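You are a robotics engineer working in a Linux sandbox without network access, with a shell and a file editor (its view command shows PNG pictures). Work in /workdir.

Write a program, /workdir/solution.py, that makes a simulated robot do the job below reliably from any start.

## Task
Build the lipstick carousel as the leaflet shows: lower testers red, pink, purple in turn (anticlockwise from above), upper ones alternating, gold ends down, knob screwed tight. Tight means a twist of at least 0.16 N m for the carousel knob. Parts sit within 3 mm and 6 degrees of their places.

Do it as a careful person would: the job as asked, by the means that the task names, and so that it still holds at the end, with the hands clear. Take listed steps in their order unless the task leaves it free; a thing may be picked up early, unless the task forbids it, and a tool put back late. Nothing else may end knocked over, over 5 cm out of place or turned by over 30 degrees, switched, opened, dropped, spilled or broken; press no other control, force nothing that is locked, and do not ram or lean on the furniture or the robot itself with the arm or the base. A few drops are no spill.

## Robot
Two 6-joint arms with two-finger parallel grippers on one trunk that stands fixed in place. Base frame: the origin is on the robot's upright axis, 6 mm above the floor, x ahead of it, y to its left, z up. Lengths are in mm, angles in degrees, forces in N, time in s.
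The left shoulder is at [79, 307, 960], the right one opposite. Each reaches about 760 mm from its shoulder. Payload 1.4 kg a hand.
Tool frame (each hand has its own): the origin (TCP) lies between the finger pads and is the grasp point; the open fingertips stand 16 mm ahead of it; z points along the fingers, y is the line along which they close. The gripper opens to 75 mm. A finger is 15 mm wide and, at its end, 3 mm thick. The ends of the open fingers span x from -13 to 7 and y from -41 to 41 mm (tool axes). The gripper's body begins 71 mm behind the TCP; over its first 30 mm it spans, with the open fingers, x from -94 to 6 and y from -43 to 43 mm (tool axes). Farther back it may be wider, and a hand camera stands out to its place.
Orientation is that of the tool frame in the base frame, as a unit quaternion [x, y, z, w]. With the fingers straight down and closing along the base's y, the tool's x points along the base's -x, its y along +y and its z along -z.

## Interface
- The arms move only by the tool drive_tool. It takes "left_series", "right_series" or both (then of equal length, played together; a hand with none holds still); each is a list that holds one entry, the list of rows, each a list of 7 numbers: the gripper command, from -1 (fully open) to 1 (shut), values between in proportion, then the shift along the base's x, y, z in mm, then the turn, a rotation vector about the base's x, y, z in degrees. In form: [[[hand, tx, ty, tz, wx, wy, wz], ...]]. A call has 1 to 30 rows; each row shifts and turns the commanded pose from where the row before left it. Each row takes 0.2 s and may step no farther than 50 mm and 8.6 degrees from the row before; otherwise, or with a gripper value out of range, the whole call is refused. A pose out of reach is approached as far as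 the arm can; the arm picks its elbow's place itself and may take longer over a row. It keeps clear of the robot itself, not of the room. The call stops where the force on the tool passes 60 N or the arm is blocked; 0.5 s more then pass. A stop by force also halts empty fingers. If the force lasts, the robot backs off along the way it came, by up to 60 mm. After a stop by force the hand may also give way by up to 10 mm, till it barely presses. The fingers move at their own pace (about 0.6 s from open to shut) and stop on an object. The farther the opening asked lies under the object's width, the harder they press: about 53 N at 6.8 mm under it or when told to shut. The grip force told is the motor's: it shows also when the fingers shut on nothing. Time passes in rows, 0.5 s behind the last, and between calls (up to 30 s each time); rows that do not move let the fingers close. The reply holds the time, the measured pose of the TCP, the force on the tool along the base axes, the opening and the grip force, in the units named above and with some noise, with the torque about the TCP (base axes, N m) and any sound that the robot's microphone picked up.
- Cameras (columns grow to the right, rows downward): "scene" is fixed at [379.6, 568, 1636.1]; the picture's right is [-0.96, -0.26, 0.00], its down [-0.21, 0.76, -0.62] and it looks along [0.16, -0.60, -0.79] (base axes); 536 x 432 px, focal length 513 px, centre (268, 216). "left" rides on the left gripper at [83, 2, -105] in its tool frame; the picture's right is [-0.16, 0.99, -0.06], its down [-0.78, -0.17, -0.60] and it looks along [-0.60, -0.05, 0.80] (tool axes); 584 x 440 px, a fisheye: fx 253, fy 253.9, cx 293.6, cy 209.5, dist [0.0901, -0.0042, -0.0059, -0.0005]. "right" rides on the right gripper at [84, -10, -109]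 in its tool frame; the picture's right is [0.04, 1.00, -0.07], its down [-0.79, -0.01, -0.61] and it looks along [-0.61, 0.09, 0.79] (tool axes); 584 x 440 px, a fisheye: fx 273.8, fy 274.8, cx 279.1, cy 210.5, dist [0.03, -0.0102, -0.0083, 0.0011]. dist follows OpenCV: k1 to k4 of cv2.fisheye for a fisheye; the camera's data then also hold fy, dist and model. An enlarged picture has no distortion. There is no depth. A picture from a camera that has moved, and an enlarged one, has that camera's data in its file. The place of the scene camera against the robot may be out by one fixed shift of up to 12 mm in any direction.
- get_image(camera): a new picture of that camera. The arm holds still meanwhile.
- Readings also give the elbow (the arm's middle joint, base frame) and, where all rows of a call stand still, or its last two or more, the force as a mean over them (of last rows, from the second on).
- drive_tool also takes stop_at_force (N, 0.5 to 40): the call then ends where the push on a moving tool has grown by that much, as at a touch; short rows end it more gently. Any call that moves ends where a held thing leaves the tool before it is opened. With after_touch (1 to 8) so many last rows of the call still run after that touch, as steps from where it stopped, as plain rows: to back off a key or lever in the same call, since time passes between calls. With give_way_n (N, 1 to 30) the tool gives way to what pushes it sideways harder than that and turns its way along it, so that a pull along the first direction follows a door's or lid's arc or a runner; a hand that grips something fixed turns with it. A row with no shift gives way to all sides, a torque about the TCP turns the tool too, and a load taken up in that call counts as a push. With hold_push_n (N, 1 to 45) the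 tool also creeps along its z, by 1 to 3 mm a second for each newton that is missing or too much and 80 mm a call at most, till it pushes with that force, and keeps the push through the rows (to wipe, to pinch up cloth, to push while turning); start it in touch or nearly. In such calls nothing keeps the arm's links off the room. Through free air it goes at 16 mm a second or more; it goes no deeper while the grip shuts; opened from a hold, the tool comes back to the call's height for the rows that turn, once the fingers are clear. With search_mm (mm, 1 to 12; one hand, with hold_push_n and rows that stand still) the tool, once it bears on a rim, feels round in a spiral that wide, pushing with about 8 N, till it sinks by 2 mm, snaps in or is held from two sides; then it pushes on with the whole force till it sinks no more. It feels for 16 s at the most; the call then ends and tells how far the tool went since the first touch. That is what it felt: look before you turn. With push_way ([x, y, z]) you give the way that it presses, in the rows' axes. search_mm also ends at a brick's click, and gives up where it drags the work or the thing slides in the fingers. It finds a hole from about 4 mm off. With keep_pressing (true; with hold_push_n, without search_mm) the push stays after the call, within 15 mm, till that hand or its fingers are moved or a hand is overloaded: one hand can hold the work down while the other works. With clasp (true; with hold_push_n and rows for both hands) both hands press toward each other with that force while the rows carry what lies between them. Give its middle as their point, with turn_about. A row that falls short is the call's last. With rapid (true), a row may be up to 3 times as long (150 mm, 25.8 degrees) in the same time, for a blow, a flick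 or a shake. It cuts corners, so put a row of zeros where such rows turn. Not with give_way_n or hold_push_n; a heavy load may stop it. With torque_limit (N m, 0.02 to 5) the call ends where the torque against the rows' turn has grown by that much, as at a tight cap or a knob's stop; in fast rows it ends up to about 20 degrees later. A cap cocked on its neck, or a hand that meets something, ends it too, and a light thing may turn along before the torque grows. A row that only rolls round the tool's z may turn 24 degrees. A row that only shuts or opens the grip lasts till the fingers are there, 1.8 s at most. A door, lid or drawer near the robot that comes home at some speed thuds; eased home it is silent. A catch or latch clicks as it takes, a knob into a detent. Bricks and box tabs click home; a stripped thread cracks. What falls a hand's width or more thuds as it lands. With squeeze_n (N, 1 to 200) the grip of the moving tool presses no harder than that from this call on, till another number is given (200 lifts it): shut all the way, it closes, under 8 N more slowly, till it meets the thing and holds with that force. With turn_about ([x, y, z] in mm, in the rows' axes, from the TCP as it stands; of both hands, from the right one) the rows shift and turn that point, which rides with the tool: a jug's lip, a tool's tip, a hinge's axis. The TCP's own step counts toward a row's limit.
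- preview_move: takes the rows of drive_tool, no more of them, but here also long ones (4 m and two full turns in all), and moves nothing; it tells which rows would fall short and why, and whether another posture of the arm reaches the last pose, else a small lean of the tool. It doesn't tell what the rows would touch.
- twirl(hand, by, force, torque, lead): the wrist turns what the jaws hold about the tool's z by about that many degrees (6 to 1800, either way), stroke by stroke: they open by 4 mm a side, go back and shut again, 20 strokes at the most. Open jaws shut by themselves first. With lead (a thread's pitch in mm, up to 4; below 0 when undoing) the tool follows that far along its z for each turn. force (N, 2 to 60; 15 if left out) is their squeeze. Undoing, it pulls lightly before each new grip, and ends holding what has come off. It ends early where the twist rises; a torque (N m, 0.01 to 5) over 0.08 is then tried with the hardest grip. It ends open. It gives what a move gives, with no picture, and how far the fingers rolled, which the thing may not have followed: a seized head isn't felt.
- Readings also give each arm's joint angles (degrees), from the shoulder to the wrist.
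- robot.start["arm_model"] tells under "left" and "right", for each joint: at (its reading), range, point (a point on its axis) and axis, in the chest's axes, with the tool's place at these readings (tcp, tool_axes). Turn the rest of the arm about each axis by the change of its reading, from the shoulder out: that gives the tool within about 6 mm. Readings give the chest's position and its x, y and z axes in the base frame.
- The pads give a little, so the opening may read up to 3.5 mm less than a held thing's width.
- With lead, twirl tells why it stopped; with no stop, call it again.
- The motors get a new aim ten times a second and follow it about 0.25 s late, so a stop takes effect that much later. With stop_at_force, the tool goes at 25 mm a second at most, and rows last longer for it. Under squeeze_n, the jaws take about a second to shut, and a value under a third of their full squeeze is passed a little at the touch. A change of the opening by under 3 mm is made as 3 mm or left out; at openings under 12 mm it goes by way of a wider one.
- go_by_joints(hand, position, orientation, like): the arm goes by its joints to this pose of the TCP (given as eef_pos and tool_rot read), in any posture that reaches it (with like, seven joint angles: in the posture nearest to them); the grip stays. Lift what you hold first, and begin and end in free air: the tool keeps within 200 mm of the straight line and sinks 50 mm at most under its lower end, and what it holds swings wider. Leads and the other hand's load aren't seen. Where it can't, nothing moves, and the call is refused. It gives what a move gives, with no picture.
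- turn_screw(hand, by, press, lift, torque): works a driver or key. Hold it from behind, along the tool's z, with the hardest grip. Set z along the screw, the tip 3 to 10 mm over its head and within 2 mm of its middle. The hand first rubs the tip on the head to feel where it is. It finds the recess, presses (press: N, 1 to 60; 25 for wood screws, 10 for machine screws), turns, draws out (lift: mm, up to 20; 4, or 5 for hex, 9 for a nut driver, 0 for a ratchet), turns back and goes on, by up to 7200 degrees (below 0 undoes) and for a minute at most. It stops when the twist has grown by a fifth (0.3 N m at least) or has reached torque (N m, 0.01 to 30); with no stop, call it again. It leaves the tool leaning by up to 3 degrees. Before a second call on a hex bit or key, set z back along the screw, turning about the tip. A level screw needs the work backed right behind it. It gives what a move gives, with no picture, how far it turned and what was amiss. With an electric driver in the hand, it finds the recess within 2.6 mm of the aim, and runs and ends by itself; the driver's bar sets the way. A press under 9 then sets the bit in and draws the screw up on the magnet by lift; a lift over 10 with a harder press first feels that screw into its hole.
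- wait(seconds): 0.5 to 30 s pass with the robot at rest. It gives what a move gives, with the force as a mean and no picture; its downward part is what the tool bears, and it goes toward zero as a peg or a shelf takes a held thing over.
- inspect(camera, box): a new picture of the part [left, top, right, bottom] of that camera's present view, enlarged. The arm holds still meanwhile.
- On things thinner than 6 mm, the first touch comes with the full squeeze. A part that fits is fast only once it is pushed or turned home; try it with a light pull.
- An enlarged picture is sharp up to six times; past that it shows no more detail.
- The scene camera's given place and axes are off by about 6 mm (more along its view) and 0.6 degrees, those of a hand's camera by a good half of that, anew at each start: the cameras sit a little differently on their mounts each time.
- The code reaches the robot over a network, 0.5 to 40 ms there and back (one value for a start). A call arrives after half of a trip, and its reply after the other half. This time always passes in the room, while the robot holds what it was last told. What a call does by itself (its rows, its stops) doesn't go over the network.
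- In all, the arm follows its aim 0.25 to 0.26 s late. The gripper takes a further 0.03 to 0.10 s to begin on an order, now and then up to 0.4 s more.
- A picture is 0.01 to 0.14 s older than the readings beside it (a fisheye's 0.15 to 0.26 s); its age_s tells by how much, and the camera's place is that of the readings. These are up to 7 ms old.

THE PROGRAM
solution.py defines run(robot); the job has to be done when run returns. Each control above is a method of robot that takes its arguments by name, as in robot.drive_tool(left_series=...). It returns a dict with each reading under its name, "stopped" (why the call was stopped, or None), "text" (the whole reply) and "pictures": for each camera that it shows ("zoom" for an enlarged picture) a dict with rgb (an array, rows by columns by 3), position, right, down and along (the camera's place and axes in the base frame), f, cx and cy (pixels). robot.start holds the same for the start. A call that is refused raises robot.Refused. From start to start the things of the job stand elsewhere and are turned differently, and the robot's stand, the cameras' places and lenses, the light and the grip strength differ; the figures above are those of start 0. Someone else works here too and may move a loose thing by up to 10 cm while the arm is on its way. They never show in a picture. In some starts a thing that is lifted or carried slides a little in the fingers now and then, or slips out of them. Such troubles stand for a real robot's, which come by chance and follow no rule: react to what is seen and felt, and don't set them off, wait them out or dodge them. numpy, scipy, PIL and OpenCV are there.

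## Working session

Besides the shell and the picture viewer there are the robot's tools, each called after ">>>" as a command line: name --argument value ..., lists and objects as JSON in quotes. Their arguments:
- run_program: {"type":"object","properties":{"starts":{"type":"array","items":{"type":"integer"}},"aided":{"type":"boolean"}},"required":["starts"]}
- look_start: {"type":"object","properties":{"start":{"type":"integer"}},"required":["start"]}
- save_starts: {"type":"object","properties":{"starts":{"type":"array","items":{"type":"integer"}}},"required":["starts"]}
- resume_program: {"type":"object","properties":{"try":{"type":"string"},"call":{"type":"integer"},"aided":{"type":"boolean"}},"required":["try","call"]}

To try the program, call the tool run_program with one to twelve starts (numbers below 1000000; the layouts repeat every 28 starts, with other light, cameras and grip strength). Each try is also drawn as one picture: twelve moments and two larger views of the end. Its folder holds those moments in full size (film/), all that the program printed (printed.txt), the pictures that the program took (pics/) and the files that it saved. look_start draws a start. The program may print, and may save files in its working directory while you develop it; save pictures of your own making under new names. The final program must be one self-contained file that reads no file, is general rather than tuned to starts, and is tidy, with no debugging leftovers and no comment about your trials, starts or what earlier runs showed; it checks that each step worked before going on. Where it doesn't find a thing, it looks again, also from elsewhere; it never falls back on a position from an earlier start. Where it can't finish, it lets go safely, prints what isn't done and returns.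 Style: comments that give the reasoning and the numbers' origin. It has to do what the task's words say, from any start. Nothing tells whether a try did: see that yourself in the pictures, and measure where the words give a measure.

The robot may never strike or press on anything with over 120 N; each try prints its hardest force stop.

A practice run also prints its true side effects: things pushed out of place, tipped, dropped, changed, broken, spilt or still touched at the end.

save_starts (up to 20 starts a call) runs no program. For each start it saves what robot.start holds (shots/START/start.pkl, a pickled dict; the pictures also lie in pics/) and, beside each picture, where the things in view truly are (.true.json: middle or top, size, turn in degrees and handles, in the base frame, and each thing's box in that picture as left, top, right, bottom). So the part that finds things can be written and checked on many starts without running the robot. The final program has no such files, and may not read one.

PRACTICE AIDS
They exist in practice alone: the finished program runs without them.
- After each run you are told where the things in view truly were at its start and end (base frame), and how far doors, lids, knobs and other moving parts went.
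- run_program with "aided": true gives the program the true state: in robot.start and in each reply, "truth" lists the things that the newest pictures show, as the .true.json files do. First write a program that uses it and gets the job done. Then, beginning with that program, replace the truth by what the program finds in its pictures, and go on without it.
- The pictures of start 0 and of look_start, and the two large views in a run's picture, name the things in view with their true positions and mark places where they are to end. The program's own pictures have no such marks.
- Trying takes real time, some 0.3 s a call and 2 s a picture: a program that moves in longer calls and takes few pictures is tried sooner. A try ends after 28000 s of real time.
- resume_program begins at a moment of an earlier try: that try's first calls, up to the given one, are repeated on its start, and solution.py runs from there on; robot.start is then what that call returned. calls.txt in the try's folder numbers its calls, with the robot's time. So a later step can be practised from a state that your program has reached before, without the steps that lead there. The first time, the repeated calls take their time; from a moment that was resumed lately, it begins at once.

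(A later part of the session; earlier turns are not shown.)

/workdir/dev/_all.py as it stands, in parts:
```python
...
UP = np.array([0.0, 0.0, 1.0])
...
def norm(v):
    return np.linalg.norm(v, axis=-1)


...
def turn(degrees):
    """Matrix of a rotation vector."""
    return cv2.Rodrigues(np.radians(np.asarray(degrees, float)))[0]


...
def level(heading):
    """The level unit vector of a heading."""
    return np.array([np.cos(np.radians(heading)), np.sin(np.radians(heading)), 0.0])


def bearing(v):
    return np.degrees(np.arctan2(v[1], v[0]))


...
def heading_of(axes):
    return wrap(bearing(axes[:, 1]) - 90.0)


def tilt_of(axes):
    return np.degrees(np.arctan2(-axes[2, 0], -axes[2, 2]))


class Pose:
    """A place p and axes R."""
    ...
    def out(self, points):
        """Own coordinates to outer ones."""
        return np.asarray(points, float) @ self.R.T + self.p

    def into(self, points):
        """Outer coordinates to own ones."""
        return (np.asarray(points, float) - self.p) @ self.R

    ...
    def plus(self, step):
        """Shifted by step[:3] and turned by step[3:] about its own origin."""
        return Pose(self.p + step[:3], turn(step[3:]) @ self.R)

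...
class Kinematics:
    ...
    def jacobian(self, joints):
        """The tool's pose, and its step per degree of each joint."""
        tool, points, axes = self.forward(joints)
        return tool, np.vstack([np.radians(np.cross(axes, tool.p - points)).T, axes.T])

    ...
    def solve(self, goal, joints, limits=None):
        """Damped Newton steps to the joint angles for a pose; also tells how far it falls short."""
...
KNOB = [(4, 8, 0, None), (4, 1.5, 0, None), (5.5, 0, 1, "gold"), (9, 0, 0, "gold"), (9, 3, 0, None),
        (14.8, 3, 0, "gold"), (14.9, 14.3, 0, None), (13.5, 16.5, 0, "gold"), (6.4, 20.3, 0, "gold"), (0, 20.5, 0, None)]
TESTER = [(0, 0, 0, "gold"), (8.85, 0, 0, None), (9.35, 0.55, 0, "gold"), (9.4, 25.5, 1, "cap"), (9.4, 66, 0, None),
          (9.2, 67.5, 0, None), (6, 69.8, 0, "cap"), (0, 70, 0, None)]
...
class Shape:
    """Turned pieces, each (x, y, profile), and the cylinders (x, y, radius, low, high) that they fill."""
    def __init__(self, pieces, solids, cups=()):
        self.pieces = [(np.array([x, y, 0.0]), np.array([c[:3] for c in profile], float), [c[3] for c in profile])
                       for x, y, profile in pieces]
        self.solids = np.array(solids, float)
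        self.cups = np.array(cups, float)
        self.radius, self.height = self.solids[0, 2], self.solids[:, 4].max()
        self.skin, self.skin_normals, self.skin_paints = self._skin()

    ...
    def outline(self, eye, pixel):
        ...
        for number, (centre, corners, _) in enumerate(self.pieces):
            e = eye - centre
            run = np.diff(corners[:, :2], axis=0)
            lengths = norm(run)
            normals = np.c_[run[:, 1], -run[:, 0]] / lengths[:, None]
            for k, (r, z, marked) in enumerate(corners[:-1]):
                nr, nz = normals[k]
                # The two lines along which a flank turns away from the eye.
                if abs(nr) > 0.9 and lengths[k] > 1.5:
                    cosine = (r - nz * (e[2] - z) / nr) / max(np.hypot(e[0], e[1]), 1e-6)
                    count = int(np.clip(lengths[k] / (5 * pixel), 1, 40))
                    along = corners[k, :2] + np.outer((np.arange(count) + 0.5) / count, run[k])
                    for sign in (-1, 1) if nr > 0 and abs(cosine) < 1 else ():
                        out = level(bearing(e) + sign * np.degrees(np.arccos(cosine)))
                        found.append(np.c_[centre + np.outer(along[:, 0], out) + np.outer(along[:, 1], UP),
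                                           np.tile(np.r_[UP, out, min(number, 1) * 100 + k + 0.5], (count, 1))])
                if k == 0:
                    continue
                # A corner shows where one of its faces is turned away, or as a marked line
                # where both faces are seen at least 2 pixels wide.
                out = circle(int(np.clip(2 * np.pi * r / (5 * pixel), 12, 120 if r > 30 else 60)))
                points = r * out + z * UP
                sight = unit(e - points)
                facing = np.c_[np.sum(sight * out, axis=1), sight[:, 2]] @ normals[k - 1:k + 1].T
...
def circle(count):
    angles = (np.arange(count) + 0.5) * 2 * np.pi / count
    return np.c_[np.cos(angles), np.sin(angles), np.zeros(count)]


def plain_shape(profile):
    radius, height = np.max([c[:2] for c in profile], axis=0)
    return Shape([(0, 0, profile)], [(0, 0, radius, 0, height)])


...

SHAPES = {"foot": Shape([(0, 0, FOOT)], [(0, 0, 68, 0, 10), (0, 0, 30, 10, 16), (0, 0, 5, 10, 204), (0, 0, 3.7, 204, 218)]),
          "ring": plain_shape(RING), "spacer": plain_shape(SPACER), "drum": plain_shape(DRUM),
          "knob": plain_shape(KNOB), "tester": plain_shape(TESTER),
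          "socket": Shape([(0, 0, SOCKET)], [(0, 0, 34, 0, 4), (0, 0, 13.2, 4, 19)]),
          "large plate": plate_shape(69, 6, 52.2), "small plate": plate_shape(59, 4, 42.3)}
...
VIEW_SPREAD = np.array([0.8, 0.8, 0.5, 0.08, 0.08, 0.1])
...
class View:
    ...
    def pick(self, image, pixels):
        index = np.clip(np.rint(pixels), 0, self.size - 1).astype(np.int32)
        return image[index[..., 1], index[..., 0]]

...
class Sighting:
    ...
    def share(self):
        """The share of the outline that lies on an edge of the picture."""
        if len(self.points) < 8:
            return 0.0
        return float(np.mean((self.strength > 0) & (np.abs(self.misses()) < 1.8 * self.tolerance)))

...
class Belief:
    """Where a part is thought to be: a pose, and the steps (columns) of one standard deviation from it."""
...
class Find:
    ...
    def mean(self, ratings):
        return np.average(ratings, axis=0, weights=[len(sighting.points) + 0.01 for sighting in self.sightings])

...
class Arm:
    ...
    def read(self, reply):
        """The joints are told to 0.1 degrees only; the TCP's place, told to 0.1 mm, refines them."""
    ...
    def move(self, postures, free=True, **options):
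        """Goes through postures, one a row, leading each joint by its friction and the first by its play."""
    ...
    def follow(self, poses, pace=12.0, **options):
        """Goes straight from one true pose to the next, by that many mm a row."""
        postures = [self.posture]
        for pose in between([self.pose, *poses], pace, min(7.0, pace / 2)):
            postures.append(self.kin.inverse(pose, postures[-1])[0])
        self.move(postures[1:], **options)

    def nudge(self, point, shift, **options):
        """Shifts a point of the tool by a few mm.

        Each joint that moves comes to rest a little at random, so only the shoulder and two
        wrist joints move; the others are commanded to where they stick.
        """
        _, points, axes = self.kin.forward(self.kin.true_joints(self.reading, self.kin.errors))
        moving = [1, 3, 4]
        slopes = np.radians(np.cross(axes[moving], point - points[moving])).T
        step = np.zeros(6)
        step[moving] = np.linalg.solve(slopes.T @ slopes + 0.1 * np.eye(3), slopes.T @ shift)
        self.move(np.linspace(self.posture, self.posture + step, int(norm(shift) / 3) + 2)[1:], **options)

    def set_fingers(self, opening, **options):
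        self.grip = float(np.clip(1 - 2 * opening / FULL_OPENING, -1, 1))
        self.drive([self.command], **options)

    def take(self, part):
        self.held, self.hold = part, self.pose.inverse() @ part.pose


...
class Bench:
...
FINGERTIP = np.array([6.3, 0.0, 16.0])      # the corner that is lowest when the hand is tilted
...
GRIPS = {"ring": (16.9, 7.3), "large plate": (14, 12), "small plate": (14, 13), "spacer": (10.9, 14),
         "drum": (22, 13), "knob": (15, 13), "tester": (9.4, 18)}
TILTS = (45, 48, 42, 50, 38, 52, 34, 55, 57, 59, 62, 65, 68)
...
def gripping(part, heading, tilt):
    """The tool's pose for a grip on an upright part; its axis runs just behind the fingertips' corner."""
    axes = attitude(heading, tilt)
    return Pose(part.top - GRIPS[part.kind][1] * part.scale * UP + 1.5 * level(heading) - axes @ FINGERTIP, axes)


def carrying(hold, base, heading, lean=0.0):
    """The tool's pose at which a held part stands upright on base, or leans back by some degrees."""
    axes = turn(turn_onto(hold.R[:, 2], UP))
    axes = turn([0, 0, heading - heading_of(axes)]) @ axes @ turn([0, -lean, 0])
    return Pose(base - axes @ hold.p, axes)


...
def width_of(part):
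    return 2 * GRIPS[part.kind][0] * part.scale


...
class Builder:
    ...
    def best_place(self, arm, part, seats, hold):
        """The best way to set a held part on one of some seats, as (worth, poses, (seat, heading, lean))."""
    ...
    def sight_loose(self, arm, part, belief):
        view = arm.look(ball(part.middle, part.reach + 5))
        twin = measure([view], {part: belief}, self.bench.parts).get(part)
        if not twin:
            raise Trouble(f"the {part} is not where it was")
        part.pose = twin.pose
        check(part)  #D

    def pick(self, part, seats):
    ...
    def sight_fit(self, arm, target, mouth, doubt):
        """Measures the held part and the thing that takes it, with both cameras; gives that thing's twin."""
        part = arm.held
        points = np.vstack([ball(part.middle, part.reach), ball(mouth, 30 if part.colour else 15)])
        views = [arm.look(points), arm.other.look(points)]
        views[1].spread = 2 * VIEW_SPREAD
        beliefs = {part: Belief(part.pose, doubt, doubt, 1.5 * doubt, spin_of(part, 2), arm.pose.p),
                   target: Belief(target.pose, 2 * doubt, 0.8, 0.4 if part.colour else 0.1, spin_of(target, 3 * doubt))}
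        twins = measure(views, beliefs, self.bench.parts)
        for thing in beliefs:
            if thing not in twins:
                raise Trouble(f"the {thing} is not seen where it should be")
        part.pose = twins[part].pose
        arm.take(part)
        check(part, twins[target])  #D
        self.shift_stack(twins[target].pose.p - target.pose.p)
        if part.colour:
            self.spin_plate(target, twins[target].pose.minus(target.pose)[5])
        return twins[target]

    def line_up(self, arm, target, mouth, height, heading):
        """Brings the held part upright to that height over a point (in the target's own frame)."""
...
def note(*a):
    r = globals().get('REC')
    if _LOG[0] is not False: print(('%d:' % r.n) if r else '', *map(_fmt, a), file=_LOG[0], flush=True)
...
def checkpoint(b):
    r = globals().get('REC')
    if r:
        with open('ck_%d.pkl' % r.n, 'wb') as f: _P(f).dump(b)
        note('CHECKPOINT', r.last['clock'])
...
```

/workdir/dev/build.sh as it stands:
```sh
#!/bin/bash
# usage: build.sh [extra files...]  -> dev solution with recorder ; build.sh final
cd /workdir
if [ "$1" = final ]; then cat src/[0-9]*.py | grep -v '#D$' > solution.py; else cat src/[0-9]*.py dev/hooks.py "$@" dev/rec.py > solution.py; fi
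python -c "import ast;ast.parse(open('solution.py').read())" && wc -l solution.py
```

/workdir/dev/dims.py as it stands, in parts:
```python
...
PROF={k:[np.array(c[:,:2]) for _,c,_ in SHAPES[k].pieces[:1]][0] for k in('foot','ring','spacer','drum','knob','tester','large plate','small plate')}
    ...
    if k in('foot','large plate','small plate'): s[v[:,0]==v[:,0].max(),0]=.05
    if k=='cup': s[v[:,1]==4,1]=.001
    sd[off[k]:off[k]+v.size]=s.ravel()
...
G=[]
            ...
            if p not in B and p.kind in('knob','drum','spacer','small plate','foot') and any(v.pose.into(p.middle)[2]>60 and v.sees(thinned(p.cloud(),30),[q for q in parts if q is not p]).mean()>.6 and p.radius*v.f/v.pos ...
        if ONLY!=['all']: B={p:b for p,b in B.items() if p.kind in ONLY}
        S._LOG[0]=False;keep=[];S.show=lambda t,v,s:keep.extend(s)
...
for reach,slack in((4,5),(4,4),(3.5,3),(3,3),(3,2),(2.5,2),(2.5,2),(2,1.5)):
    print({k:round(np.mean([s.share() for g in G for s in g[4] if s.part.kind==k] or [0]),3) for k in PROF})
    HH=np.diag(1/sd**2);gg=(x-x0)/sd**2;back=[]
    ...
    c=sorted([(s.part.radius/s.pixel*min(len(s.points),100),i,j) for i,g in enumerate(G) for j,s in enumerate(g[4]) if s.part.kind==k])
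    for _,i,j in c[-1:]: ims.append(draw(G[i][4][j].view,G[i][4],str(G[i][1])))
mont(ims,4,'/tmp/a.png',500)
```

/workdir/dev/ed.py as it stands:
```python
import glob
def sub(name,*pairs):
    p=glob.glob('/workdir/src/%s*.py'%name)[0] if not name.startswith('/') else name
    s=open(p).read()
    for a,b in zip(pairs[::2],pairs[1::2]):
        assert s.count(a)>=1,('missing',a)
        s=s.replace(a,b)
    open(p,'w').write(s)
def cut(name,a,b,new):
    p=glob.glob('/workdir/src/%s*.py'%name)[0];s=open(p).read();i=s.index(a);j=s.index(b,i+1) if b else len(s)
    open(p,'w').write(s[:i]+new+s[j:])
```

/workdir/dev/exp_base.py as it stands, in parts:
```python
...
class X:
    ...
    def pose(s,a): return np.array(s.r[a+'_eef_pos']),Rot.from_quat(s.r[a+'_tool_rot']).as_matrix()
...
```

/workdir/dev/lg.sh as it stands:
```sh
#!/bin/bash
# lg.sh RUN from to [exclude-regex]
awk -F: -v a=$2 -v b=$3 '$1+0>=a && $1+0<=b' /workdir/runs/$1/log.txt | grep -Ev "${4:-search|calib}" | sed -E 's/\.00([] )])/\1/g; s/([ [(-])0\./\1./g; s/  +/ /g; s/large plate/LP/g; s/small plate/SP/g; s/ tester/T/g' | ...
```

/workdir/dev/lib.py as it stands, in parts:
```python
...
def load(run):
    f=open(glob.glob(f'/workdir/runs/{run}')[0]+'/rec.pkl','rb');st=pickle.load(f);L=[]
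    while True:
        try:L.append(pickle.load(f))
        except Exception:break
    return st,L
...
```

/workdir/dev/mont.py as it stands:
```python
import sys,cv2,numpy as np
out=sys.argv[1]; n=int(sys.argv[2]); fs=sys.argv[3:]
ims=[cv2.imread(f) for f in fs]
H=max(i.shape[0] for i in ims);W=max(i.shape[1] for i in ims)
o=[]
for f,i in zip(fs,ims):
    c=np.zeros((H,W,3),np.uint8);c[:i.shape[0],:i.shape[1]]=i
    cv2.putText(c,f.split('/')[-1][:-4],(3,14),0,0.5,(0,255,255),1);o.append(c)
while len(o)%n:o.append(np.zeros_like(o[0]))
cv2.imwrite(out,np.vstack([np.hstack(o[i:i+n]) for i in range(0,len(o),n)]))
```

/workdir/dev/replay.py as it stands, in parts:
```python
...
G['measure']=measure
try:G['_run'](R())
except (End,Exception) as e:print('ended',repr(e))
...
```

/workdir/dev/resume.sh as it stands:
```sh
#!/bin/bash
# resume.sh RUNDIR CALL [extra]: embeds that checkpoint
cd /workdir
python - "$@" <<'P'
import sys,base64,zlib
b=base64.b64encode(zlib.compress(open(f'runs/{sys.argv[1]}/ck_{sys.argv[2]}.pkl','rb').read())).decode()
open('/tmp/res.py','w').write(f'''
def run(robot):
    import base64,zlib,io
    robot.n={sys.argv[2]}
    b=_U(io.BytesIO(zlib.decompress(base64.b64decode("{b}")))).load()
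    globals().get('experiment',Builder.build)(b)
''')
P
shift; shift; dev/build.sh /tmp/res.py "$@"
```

```bash
cd /workdir/dev && python - <<'E'
from ed import *
sub('20','''        self.radius, self.height = self.solids[0, 2], self.solids[:, 4].max()
''','''        self.radius, self.height = self.pieces[0][1][:, :2].max(axis=0)
''','''          "knob": plain_shape(KNOB), "tester": plain_shape(TESTER),
''','''          "knob": Shape([(0, 0, KNOB)], [(0, 0, 14.9, 3, 15.5), (0, 0, 9, 0, 19)]),
          "tester": Shape([(0, 0, TESTER)], [(0, 0, 9.4, 0, 68), (0, 0, 6, 68, 70)]),
''','[(0, 0, 68, 0, 10), (0, 0, 30, 10, 16), (0, 0, 5, 10, 204), (0, 0, 3.7, 204, 218)]','[(0, 0, 68, 0, 9), (0, 0, 30, 9, 16), (0, 0, 5, 9, 204), (0, 0, 3.6, 204, 217)]')
sub('40','def nudge(self, point, shift, **options):','def nudge(self, point, shift, wiggle=0.0, **options):','''        step = np.zeros(6)
        step[moving] = np.linalg.solve(slopes.T @ slopes + 0.1 * np.eye(3), slopes.T @ shift)
        self.move(np.linspace(self.posture, self.posture + step, int(norm(shift) / 3) + 2)[1:], **options)
''','''        shifts = np.linspace(0, shift, 26 if wiggle else int(norm(shift) / 3) + 2)[1:]
        if wiggle:
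            shifts[:24] += wiggle * np.tile(circle(6), (4, 1))
        steps = np.zeros((len(shifts), 6))
        steps[:, moving] = np.linalg.solve(slopes.T @ slopes + 0.1 * np.eye(3), slopes.T @ shifts.T).T
        self.move(self.posture + steps, **options)
''')
sub('80','"knob": (15, 13)','"knob": (15, 17)')
E
cat > e5.py <<'E'

def experiment(b):
    B=b.bench;k=[p for p in B.parts if p.kind=='knob'][0];k.pose=Pose([738,-180,B.table]);foot=b.foot
    arm=b.pick(k,{0:foot.top})
    _,poses,way=b.best_place(arm,k,{0:foot.top},arm.hold);h0=bearing(foot.pose.p-arm.kin.shoulder);note(way,h0)
    tip=b.line_up(arm,foot,foot.height*UP,3,h0+45)
    arm.nudge(k.pose.p,tip-7*UP-k.pose.p-.5*level(h0+45),1.3,free=False)
    def look():
        t=b.sight_fit(arm,foot,foot.top,.8).top;note('KNOB-TIP',k.pose.p-t,k.lean,arm.force,arm.torque);return t
    tip=look();checkpoint(b);tilt=tilt_of(arm.pose.R)
    for stroke in range(5):
        arm.follow([carrying(arm.hold,np.r_[tip[:2],k.pose.p[2]-2],h) for h in np.linspace(h0+45,h0-45,16)[1:]],14,free=False)
        tip=look()
        arm.held=None;arm.set_fingers(width_of(k)+14)
        k.pose=Pose(np.r_[tip[:2],k.pose.p[2]])
        arm.follow([gripping(k,h,tilt) for h in np.linspace(h0-45,h0+45,16)[1:]],14)
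        belief=Belief(k.pose,2,1.5,3)
        for _ in range(3):
            b.sight_loose(arm,k,belief);note('lean',k.lean)
            miss=gripping(k,h0+45,tilt).out(FINGERTIP)-arm.pose.out(FINGERTIP);note('miss',miss)
            if norm(miss)<1.5:break
            arm.nudge(arm.pose.p,miss)
        arm.set_fingers(0,squeeze_n=15);arm.take(k);tip=k.pose.p
    checkpoint(b)
E
./resume.sh 014_start30 488 dev/e5.py; tail -3 ../runs/014_start30/calls.txt | cut -c1-200
```

```text
1858 solution.py
486 571.0 s drive_tool
487 571.0 s inspect
488 571.0 s inspect
```

>>> resume_program --try "014_start30" --call 488 --aided true

```text
start 30: the program ran to its end; ended at 601 s after 20 calls; force stops 0; side effects: lc knob is still touched; picture: runs/015_start30/film.png
truly, at the start (base frame, mm): carousel foot middle [503.0, 19.0, 848.0], turned -93.0 degrees; thrust ring middle [667.0, 116.0, 751.0], turned -97.0 degrees; thrust ring middle [613.0, 353.0, 751.0], turned -111.0 degrees; large carousel plate middle [468.0, 250.0, 764.0], turned -94.0 degrees; spacer tube middle [528.0, 338.0, 770.0], turned -60.0 degrees; small carousel plate middle [620.0, 257.0, 764.0], turned -70.0 degrees; sign drum middle [636.0, -178.0, 768.0], turned -78.0 degrees; red lipstick tester middle [446.0, -219.0, 783.0], turned -154.0 degrees; pink lipstick tester middle [493.0, -186.0, 783.0], turned 86.0 degrees; purple lipstick tester middle [461.0, -103.0, 783.0], turned 140.0 degrees; red lipstick tester middle [504.0, -108.0, 783.0], turned -50.0 degrees; pink lipstick tester middle [456.0, -141.0, 783.0], turned -81.0 degrees; purple lipstick tester middle [483.0, -263.0, 783.0], turned 169.0 degrees; orange lipstick tester middle [499.0, -147.0, 783.0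], turned 123.0 degrees; brown lipstick tester middle [451.0, -180.0, 783.0], turned 27.0 degrees; orange lipstick tester middle [440.0, -257.0, 783.0], turned 31.0 degrees
truly, at the end (base frame, mm): carousel foot middle [505.0, 21.0, 848.0], turned -94.0 degrees; thrust ring middle [505.0, 21.0, 856.0], turned -79.0 degrees; large carousel plate middle [505.0, 21.0, 789.0], turned 105.0 degrees; spacer tube middle [505.0, 21.0, 828.0], turned -78.0 degrees; small carousel plate middle [505.0, 20.0, 877.0], turned 117.0 degrees; sign drum middle [505.0, 21.0, 915.0], turned -54.0 degrees; red lipstick tester middle [540.0, 54.0, 808.0], turned 93.0 degrees; pink lipstick tester middle [517.0, -26.0, 808.0], turned -175.0 degrees; purple lipstick tester middle [459.0, 34.0, 808.0], turned 138.0 degrees; red lipstick tester middle [471.0, -14.0, 808.0], turned -39.0 degrees; pink lipstick tester middle [493.0, 67.0, 808.0], turned 168.0 degrees; purple lipstick tester middle [552.0, 7.0, 808.0], turned -18.0 degrees; orange lipstick tester middle [469.0, 32.0, 896.0], turned 143.0 degrees; brown lipstick tester middle [518.0, 57.0, 896.0], turned -96.0 degrees; orange lipstick tester middle [543.0, 8.0, 896.0], turned -164.0 degrees; brown lipstick tester middle [493.0, -17.0, 896.0], turned 88.0 degrees
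Traceback (most recent call last):
  File "solution.py", line 1856, in run
    try: _run(REC)
         ~~~~^^^^^
  File "solution.py", line 1809, in run
    globals().get('experiment',Builder.build)(b)
    ~~~~~~~~~~~~~~~~~~~~~~~~~~~~~~~~~~~~~~~~~^^^
  File "solution.py", line 1819, in experiment
    tip=look();checkpoint(b);tilt=tilt_of(arm.pose.R)
  File "solution.py", line 1818, in look
    t=b.sight_fit(arm,foot,foot.top,.8).top;note('KNOB-TIP',k.pose.p-t,k.lean,arm.force,arm.torque);return t
      ~~~~~~~~~~~^^^^^^^^^^^^^^^^^^^^^^
  File "solution.py", line 1600, in sight_fit
    raise Trouble(f"the {thing} is not seen where it should be")
<run_path>.Trouble: the foot is not seen where it should be

calls 508 real 51 cpu 6 clock 601.3
```

```bash
cd /workdir && W=200 dev/lg.sh 015_start30 488 510 'search|calib|TRUTH'; cd runs/015_start30; python ../../dev/mont.py /tmp/a.png 3 $(ls d_* | tail -6)
```

```text
488: plan knob [738 -180 746.79] 5.88 right <[ 731.9 -181.1 765.4] h10.0 t48.0>
490: move right 21 <[ 699.3 -186.6 796.7] h10.4 t48.1> miss [.03 .07 .11 -.11 .26 .35] F [-1.40 -.20 .50] op 42.10
491: finds ((knob 122 .78 .75 .99 .82))
491: meas ((knob [-4.09 -.92 .73 .03 -.07 -0])) (.75) [0 0 -0 -0 0 0]
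492: move right 4 <[ 727.9 -179.8 767. ] h10.2 t48.2> miss [-.21 .21 -.37 .36 -.14 -0] F [-2.10 .30 -.80] op 42.10
493: finds ((knob 131 .74 .84 1 .83))
493: meas ((knob [-2.54 2.42 1.08 .04 -.12 -0])) (.84) [0 -0 -0 -0 0 -0]
493: grip miss [1.61 .90 -.57]
494: move right 1 <[ 730.2 -178.6 767. ] h10.2 t49.1> miss [-.03 .16 -.48 .72 -.20 -.10] F [-.10 -.10 0] op 42.10
495: finds ((knob 133 .70 .69 1 .76))
495: meas ((knob [-2.34 2.88 .20 -.02 .02 -0])) (.69) [0 -0 -0 0 0 -0]
495: grip miss [-.84 .46 -1.56]
496: move right 1 <[ 728.3 -178.4 765.3] h10.3 t48.5> miss [-.02 -.01 .20 -.55 -.05 -0] F [-.70 -.60 .80] op 42.10
497: finds ((knob 133 .70 .75 1 .78))
497: meas ((knob [-2.60 3.07 .30 -.01 -0 0])) (.74) [0 -0 -0 -0 0 -0]
497: grip miss [.96 .15 .38]
498: gripped 26.90 27.55
499: move right 6 <[ 728.2 -178.4 789.7] h10.3 t48.3> miss [.02 -.73 .83 -.76 -.01 -0] F [5.10 .80 -1.70] op 26.90
499: (0 35.80 0 0) 35.79
500: move right 25 <[503.9 14.7 978.7] h80.7 t48.8> miss [.11 -.52 .84 -.80 .22 -.20] F [.90 0 -.20] op 26.90
502: finds ((knob 88 .71 .61 .87 .72) (foot 49 .36 .57 .70 .49) (knob 80 .64 .55 .90 .67) (foot 27 .20 .81 .70 .39))
502: meas ((knob [.63 2.45 .23 .27 -.34 -0]) (foot [1.16 1.43 1.09 -.01 -0 -0])) (.48 .45 .53) [-.99 -.45 -.09 -.01 .02 -.10]
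502: line-up miss [-.56 -.61 -10.49] lean .39
503: move right 3 <[503.8 14.3 968.1] h81.0 t48.6> miss [.12 -.14 .22 -.32 .21 .13] F [-.20 -.20 .30] op 26.90
505: finds ((knob 68 .64 .49 .91 .66) (foot 48 .38 .67 .70 .51) (knob 80 .65 .50 .88 .66) (foot 19 .06 .58 .70 .20))
505: meas ((knob [-.01 -.26 .06 -1.50 -.38 0]) (foot [.23 .19 1.18 -.01 .01 -0])) (.51 .45 .73) [-.96 -.39 -.01 .01 .02 -.09]
505: line-up miss [.36 -.87 .22] lean 1.48
506: move right 25 <[506.8 17.2 964.9] h81.2 t49.2> miss [.09 .47 -.09 1.15 .62 -.10] F [-.60 -1 1.90] op 26.90
508: finds ((knob 92 .64 .66 .89 .71) (foot 50 .23 .64 .70 .39) (knob 79 .58 .49 .87 .62) (foot 15 .10 .33 .70 .22))
508: meas ((knob [.10 .77 -.40 -.76 .19 -.01])) (.56 .67) [-.36 -1.91 -1.25 .17 .13 -.10]
```

View /tmp/a.png

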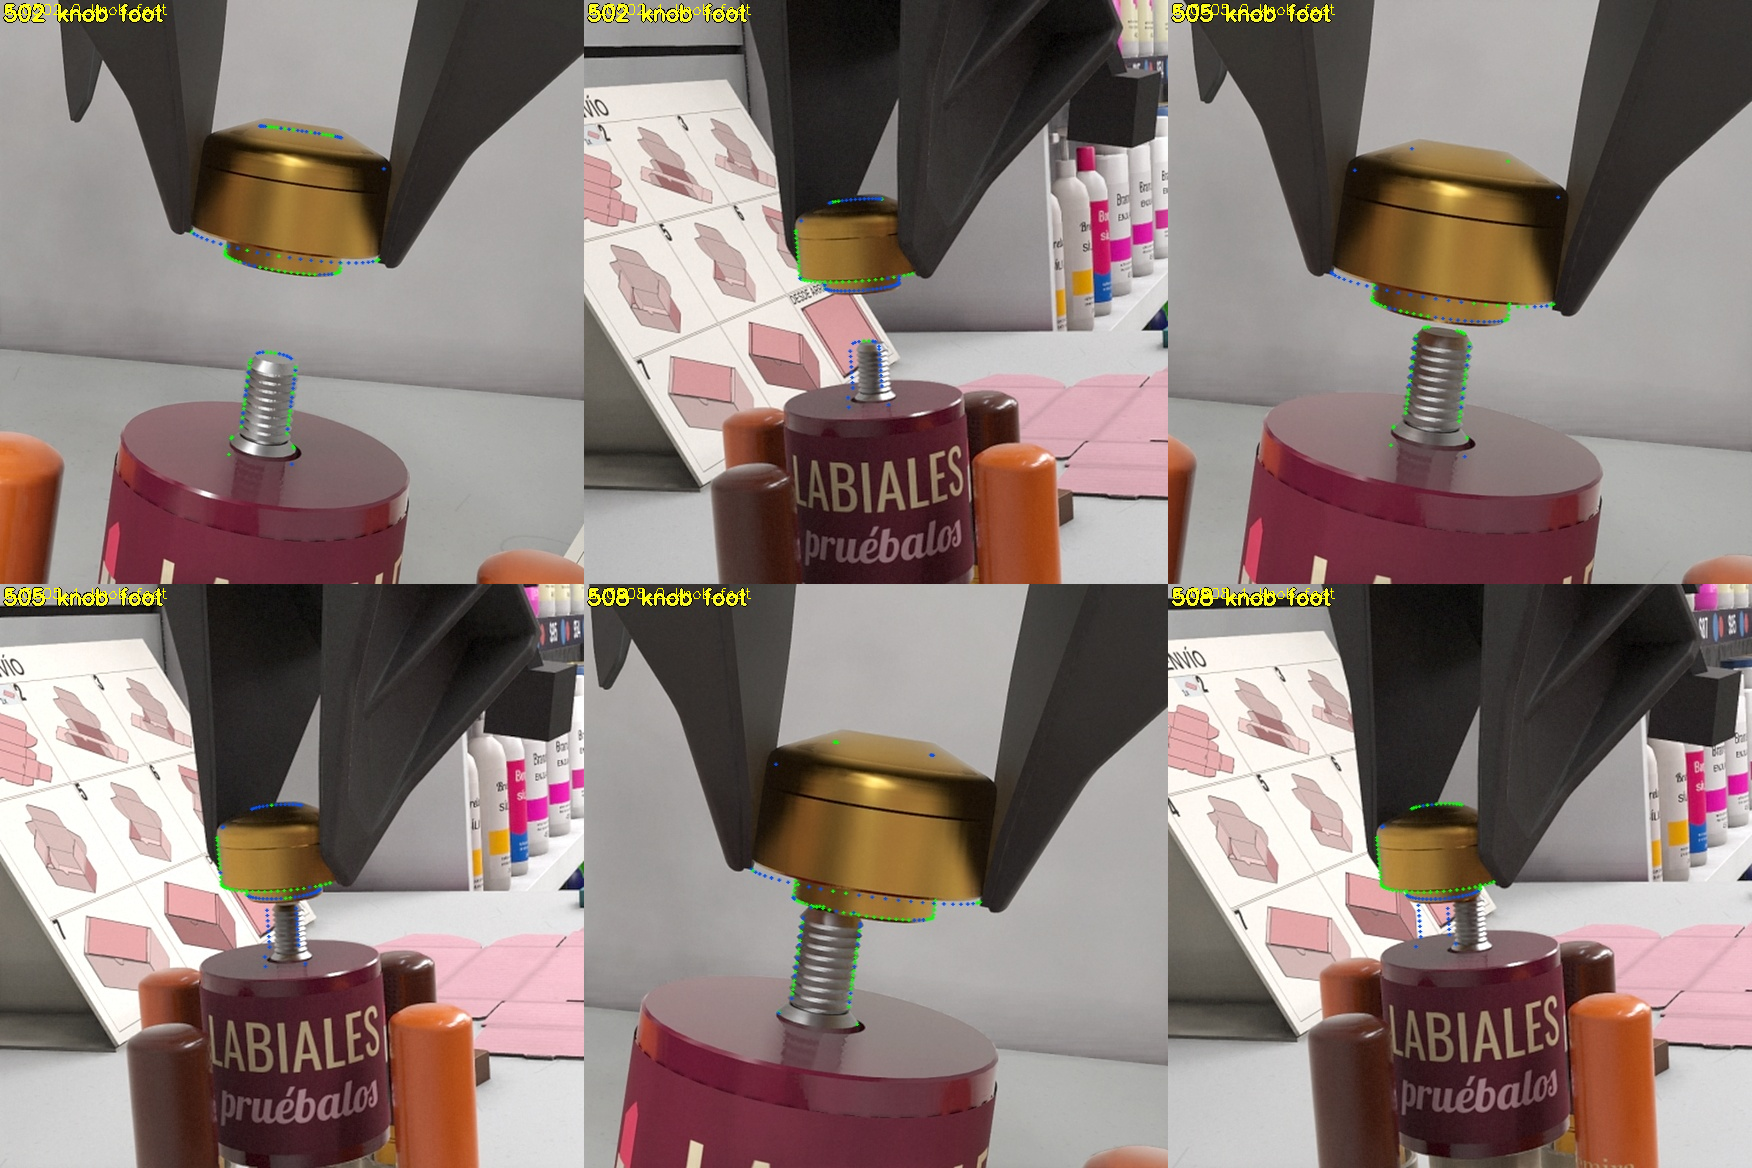

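```bash
cd /workdir/dev && cat t19.py; cat > t27.py <<'E'
from lib import *
for run in ('014_start30','014_start34','012_start28'):
  st,L=load(run)
  class R: start=st
  B=Bench(R())
  for a in B.arms:
    cmd=a.kin.tool;X=[];Y=[];Z=[]
    for name,k,r in L:
        if name!='drive_tool':continue
        a.read(r);rows=k.get(a.side+'_series')
        if not rows or r['stopped']:continue
        for row in rows[0]:cmd=cmd.plus(np.array(row[1:]))
        q=a.reading.joints;qc=a.kin.solve(cmd,q)[0];_,J=a.kin.jacobian(q)
        X.append(qc-q);Y.append(np.degrees(J[:3]).T@a.force/1000+J[3:].T@a.torque)
    X=np.array(X);Y=np.array(Y)
    print(run,a.side,len(X),'Nm/deg',np.array([np.polyfit(X[:,j],Y[:,j],1)[0] for j in range(6)]),'corr',np.array([np.corrcoef(X[:,j],Y[:,j])[0,1] for j in range(6)]),'sdT',Y.std(0),'sdlag',X.std(0),'mean',X.mean(0))
E
python t27.py
```

```text
from lib import *
st,L=load(sys.argv[1]);side=sys.argv[2];a,b=int(sys.argv[3]),int(sys.argv[4])
class R: start=st
A=Arm(R(),side);K=A.kin;cmd=K.tool;q=K.zero
for n,(name,k,r) in enumerate(L,1):
    if name!='drive_tool' or side+'_series' not in k: continue
    rows=k[side+'_series'][0];q0=q;r0=A.reading.joints
    qs=[q]
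    for row in rows: cmd=cmd.plus(np.array(row[1:]));q=K.solve(cmd,q)[0];qs.append(q)
    A.read(r)
    if a<=n<=b: print(n,len(rows),'%.1f'%r['clock'],'last',(q-qs[max(0,len(qs)-5)]).round(1),'lag',q-A.reading.joints,'op',A.opening)
014_start30 left 84 Nm/deg [-0.06 -0.14 -0.16 -0.04  0.03  0.02] corr [-0.03 -0.23 -0.21 -0.1   0.06  0.12] sdT [0.27 0.3  0.32 0.2  0.09 0.04] sdlag [0.12 0.48 0.44 0.47 0.21 0.18] mean [ 0.19  0.34 -0.64 -0.04  0.07  0.08]
014_start30 right 198 Nm/deg [-0.12 -0.07 -0.43  0.06  0.01 -0.05] corr [-0.08 -0.1  -0.45  0.11  0.01 -0.31] sdT [0.24 0.26 0.36 0.23 0.09 0.04] sdlag [0.15 0.4  0.37 0.43 0.23 0.24] mean [-0.14 -0.13  0.11 -0.01 -0.19 -0.21]
014_start34 left 43 Nm/deg [-0.21 -0.42 -0.19  0.07  0.09 -0.03] corr [-0.24 -0.39 -0.22  0.17  0.32 -0.25] sdT [0.23 0.45 0.41 0.25 0.08 0.03] sdlag [0.27 0.41 0.46 0.63 0.31 0.26] mean [-0.16  0.19 -0.25 -0.25 -0.19 -0.03]
014_start34 right 116 Nm/deg [-0.2  -0.06 -0.35  0.19  0.04 -0.02] corr [-0.13 -0.1  -0.43  0.35  0.1  -0.12] sdT [0.28 0.31 0.36 0.21 0.09 0.04] sdlag [0.19 0.49 0.44 0.4  0.26 0.24] mean [ 0.06  0.16 -0.24 -0.08  0.13  0.09]
012_start28 left 41 Nm/deg [-0.45 -0.33 -0.28 -0.06  0.11 -0.01] corr [-0.22 -0.36 -0.2  -0.12  0.29 -0.06] sdT [0.24 0.4  0.42 0.27 0.08 0.04] sdlag [0.12 0.44 0.3  0.56 0.19 0.18] mean [ 0.04  0.03 -0.23 -0.34  0.02 -0.04]
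012_start28 right 94 Nm/deg [ 0.05  0.08 -0.44  0.13 -0.02 -0.05] corr [ 0.04  0.1  -0.39  0.18 -0.07 -0.27] sdT [0.22 0.31 0.46 0.28 0.08 0.04] sdlag [0.18 0.37 0.41 0.4  0.24 0.23] mean [ 0.05  0.06  0.06 -0.28 -0.01  0.07]
```

```bash
cd /workdir/dev && python - <<'E'
from ed import *
sub('/workdir/dev/replay.py',"try:G['_run'](R())","os.chdir(tempfile.mkdtemp());R.truth=None;R.last=st;G['REC']=R()\ntry:G['_run'](G['REC'])")
cut('20','KNOB = ','TESTER = ','''KNOB = [(4, 8, 0, None), (4, 1.5, 0, None), (5.5, 0, 1, "gold"), (8.5, 0, 0, "gold"), (8.5, 3.5, 0, None),
        (14.9, 3.5, 0, "gold"), (14.9, 14, 1, None), (14.9, 16, 0, None), (13.5, 17.8, 0, "gold"), (6.4, 21.5, 0, "gold"),
        (0, 22, 0, None)]
''')
sub('20','[(0, 0, 14.9, 3, 15.5), (0, 0, 9, 0, 19)]','[(0, 0, 14.9, 3.5, 16.5), (0, 0, 8.5, 0, 20)]','if abs(nr) > 0.9 and lengths[k] > 1.5:','if abs(nr) > 0.35 and lengths[k] > 2.5:','np.tile(np.r_[UP, out, min','np.tile(np.r_[nr * UP - nz * out, nr * out + nz * UP, min')
sub('/workdir/dev/dims.py',"if ONLY!=['all']","if 'stop' in e: break\n        if ONLY!=['all']","    print({k:round(np.mean([s.share() for g in G for s in g[4] if s.part.kind==k] or [0]),3) for k in PROF})","    if slack in(5,1.5):print({k:round(float(np.mean([s.share() for g in G for s in g[4] if s.part.kind==k] or [0])),3) for k in PROF})","    if k=='cup': s[","    if k=='knob': s[5:8,0]=.03\n    if k=='cup': s[","for _,i,j in c[-1:]","for _,i,j in c[-1 if len(ONLY)>2 or ONLY==['all'] else -4:]")
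E
python replay.py 015_start30; python dims.py knob 015_start30 | grep -E "^knob|foot'"
```

```text
ended Trouble('the foot is not seen where it should be')
7
7 {'foot': 0, 'ring': 0, 'spacer': 0, 'drum': 0, 'knob': 10, 'tester': 0, 'large plate': 0, 'small plate': 0, 'cup': 0}
{'foot': 0.0, 'ring': 0.0, 'spacer': 0.0, 'drum': 0.0, 'knob': 0.694, 'tester': 0.0, 'large plate': 0.0, 'small plate': 0.0, 'cup': 0.0}
{'foot': 0.0, 'ring': 0.0, 'spacer': 0.0, 'drum': 0.0, 'knob': 0.892, 'tester': 0.0, 'large plate': 0.0, 'small plate': 0.0, 'cup': 0.0}
knob (4.00?,8.00?) (4.00?,1.50?) (5.50?,0.00) (8.91,-0.00) (8.98,3.50?) (14.90,3.82) (14.90,13.72) (14.90,15.99?) (14.74,16.93?) (6.47,21.48) (0.00,22.00?)
```

View /tmp/a.png

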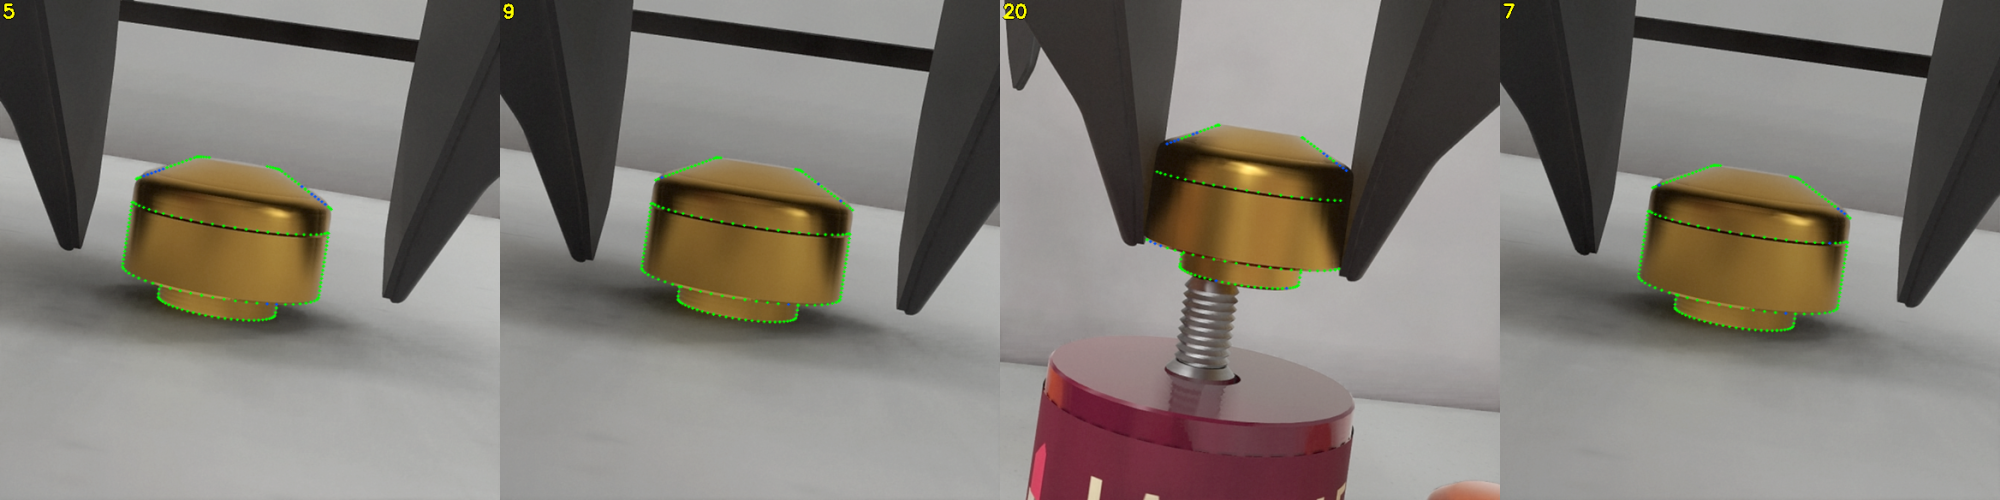

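```bash
cd /workdir/dev && python - <<'E'
from ed import *
cut('20','KNOB = ','TESTER = ','''KNOB = [(4, 8, 0, None), (4, 1.5, 0, None), (5.5, 0, 0, "gold"), (9, 0, 0, "gold"), (9, 3.9, 0, None),
        (14.95, 3.9, 0, "gold"), (14.95, 13.8, 1, None), (14.95, 16.2, 0, None), (14.2, 17.4, 0, "gold"),
        (6.5, 21.6, 0, "gold"), (0, 22, 0, None)]
''')
sub('20','[(0, 0, 14.9, 3.5, 16.5), (0, 0, 8.5, 0, 20)]','[(0, 0, 14.9, 3.9, 16.5), (0, 0, 9, 0, 20)]')
sub('80','views[1].spread = 2 * VIEW_SPREAD','views[1].spread = 3 * VIEW_SPREAD')
E
cat > e5.py <<'E'

def experiment(b):
    B=b.bench;k=[p for p in B.parts if p.kind=='knob'][0];k.pose=Pose([736,-178,B.table]);foot=b.foot;drum=b.stack[-1]
    arm=b.pick(k,{0:foot.top});h0=bearing(foot.pose.p-arm.kin.shoulder);h1=h0+25
    mouth=drum.pose.into(foot.top)
    tip=b.line_up(arm,drum,mouth,3,h1)
    def look(tag):
        t=b.sight_fit(arm,drum,foot.top-25*UP,.8).pose.out(mouth);note('KNOB-TIP',tag,(k.pose.p-t)@turn([0,0,heading_of(arm.pose.R)]),k.lean,arm.force,arm.torque);return t
    for i in range(6):
        arm.nudge(k.pose.p,tip-2.5*UP-k.pose.p-.7*level(h1),free=False);tip=look('down')
        if norm((tip-k.pose.p)[:2])<.9 and k.pose.p[2]<tip[2]+.3:break
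    checkpoint(b)
    arm.nudge(k.pose.p,-4*UP-2*level(h1),free=False);tip=look('press')
    for a,c in((h1,h0),(h0,h0-25),(h0-25,h0-50)):
        arm.follow([carrying(arm.hold,np.r_[tip[:2],k.pose.p[2]-4]-1.5*level(h),h) for h in np.linspace(a,c,6)[1:]],14,free=False);tip=look('turn')
    checkpoint(b)
    arm.nudge(k.pose.p,8*UP+4*level(h0-50),free=False);tip=look('pull')
E
./resume.sh 014_start30 488 dev/e5.py
```

```text
1852 solution.py
```

>>> resume_program --try "014_start30" --call 488 --aided true

```text
start 30: the program ran to its end; ended at 611 s after 42 calls; force stops 0; side effects: lc knob is still touched; picture: runs/016_start30/film.png
truly, at the start (base frame, mm): carousel foot middle [503.0, 19.0, 848.0], turned -93.0 degrees; thrust ring middle [667.0, 116.0, 751.0], turned -97.0 degrees; thrust ring middle [613.0, 353.0, 751.0], turned -111.0 degrees; large carousel plate middle [468.0, 250.0, 764.0], turned -94.0 degrees; spacer tube middle [528.0, 338.0, 770.0], turned -60.0 degrees; small carousel plate middle [620.0, 257.0, 764.0], turned -70.0 degrees; sign drum middle [636.0, -178.0, 768.0], turned -78.0 degrees; red lipstick tester middle [446.0, -219.0, 783.0], turned -154.0 degrees; pink lipstick tester middle [493.0, -186.0, 783.0], turned 86.0 degrees; purple lipstick tester middle [461.0, -103.0, 783.0], turned 140.0 degrees; red lipstick tester middle [504.0, -108.0, 783.0], turned -50.0 degrees; pink lipstick tester middle [456.0, -141.0, 783.0], turned -81.0 degrees; purple lipstick tester middle [483.0, -263.0, 783.0], turned 169.0 degrees; orange lipstick tester middle [499.0, -147.0, 783.0], turned 123.0 degrees; brown lipstick tester middle [451.0, -180.0, 783.0], turned 27.0 degrees; orange lipstick tester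 middle [440.0, -257.0, 783.0], turned 31.0 degrees
truly, at the end (base frame, mm): carousel foot middle [505.0, 21.0, 848.0], turned -94.0 degrees; large carousel plate middle [505.0, 21.0, 789.0], turned 105.0 degrees; spacer tube middle [505.0, 21.0, 828.0], turned -78.0 degrees; small carousel plate middle [505.0, 20.0, 877.0], turned 117.0 degrees; sign drum middle [505.0, 21.0, 915.0], turned -54.0 degrees; red lipstick tester middle [540.0, 54.0, 808.0], turned 93.0 degrees; pink lipstick tester middle [517.0, -26.0, 808.0], turned -175.0 degrees; purple lipstick tester middle [459.0, 34.0, 808.0], turned 138.0 degrees; red lipstick tester middle [471.0, -14.0, 808.0], turned -39.0 degrees; pink lipstick tester middle [493.0, 67.0, 808.0], turned 168.0 degrees; purple lipstick tester middle [552.0, 7.0, 808.0], turned -18.0 degrees; orange lipstick tester middle [469.0, 32.0, 896.0], turned 143.0 degrees; brown lipstick tester middle [518.0, 57.0, 896.0], turned -96.0 degrees; orange lipstick tester middle [543.0, 8.0, 896.0], turned -164.0 degrees; brown lipstick tester middle [493.0, -17.0, 896.0], turned 88.0 degrees; carousel knob middle [505.0, 21.0, 954.0], turned -124.0 degrees
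calls 530 real 96 cpu 9 clock 610.9
```

```bash
cd /workdir && W=200 dev/lg.sh 016_start30 497 560 'search|calib|TRUTH|meas|finds'; cd runs/016_start30; python ../../dev/mont.py /tmp/a.png 4 $(ls d_* | tail -4)
```

```text
497: grip miss [.98 -.28 3.71]
498: move right 2 <[ 729.9 -177.1 768.6] h10.3 t48.5> miss [.05 -.27 .80 -.84 .11 -0] F [-.50 -.20 -.30] op 42.10
499: gripped 26.90 27.55
500: move right 6 <[ 728.3 -178.7 798.1] h10.0 t48.0> miss [-.03 -.24 .68 -.94 -.09 -.01] F [-1.20 -.70 -1] op 26.90
501: move right 23 <[502.1 12.6 981.2] h60.2 t48.4> miss [.22 .10 -.40 .41 -.13 -.44] F [.90 .50 0] op 26.90
503: line-up miss [1.39 1.48 -8.12] lean .45
504: move right 2 <[502.5 13.5 972.4] h60.3 t48.0> miss [.19 .01 -.24 .33 -0 -.40] F [.80 -1.20 -.30] op 26.90
506: line-up miss [.45 1.74 .12] lean .30
507: move right 1 <[501.3 14. 971.5] h60.6 t48.1> miss [.13 .02 -.22 .12 -.15 -0] F [-.30 -.30 -.10] op 26.90
509: line-up miss [.61 .39 1.35] lean .41
510: move right 2 <[501. 14.3 968.5] h60.6 t47.8> miss [.04 .13 -.06 .08 .02 -.10] F [.40 -.50 -.50] op 26.90
512: KNOB-TIP down [-.98 -.15 -1.09] .87 [.40 -.50 -.50] [.02 -.02 0]
513: move right 1 <[501.1 14.7 965.6] h60.7 t47.6> miss [.02 -.23 .09 -.07 .01 0] F [-1.30 -.10 -.10] op 26.90
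515: KNOB-TIP down [-.19 -0 -3.93] .28 [-1.30 -.10 -.10] [-.04 -.09 0]
515: CHECKPOINT 600.30
516: move right 2 <[501.1 14.6 965.4] h60.7 t47.4> miss [.06 .21 .16 .23 .31 .10] F [-1.80 -.40 .50] op 26.90
518: KNOB-TIP press [-.09 -.05 -4.01] .29 [-1.80 -.40 .50] [-.03 -.05 .02]
519: move right 5 <[498.9 16.3 965.8] h35.8 t48.0> miss [.07 .29 .21 .13 .12 .04] F [-.20 -1.30 2.30] op 26.90
521: KNOB-TIP turn [-.16 -.34 -4.02] .52 [-.20 -1.30 2.30] [-.04 .05 .04]
522: move right 5 <[497.5 19.3 965.5] h10.9 t47.9> miss [.02 .20 .28 -.01 -.03 .24] F [1 .40 -.80] op 26.90
524: KNOB-TIP turn [.01 -.17 -4.19] .27 [1 .40 -.80] [-.01 .03 .07]
525: move right 5 <[498.1 23.5 965.3] h-14.0 t48.2> miss [-.03 -.10 .76 -.04 -.24 .45] F [-.80 -1.70 -1] op 26.90
527: KNOB-TIP turn [-.42 .01 -4.18] .22 [-.80 -1.70 -1] [.05 -.02 .05]
527: CHECKPOINT 608.70
528: move right 3 <[498.5 23.2 966.1] h-14.0 t48.3> miss [.10 -.61 .14 -.73 .96 .09] F [-.10 -1 -2.50] op 26.90
530: KNOB-TIP pull [.09 -.09 -4.34] .19 [-.10 -1 -2.50] [.15 0 .03]
```

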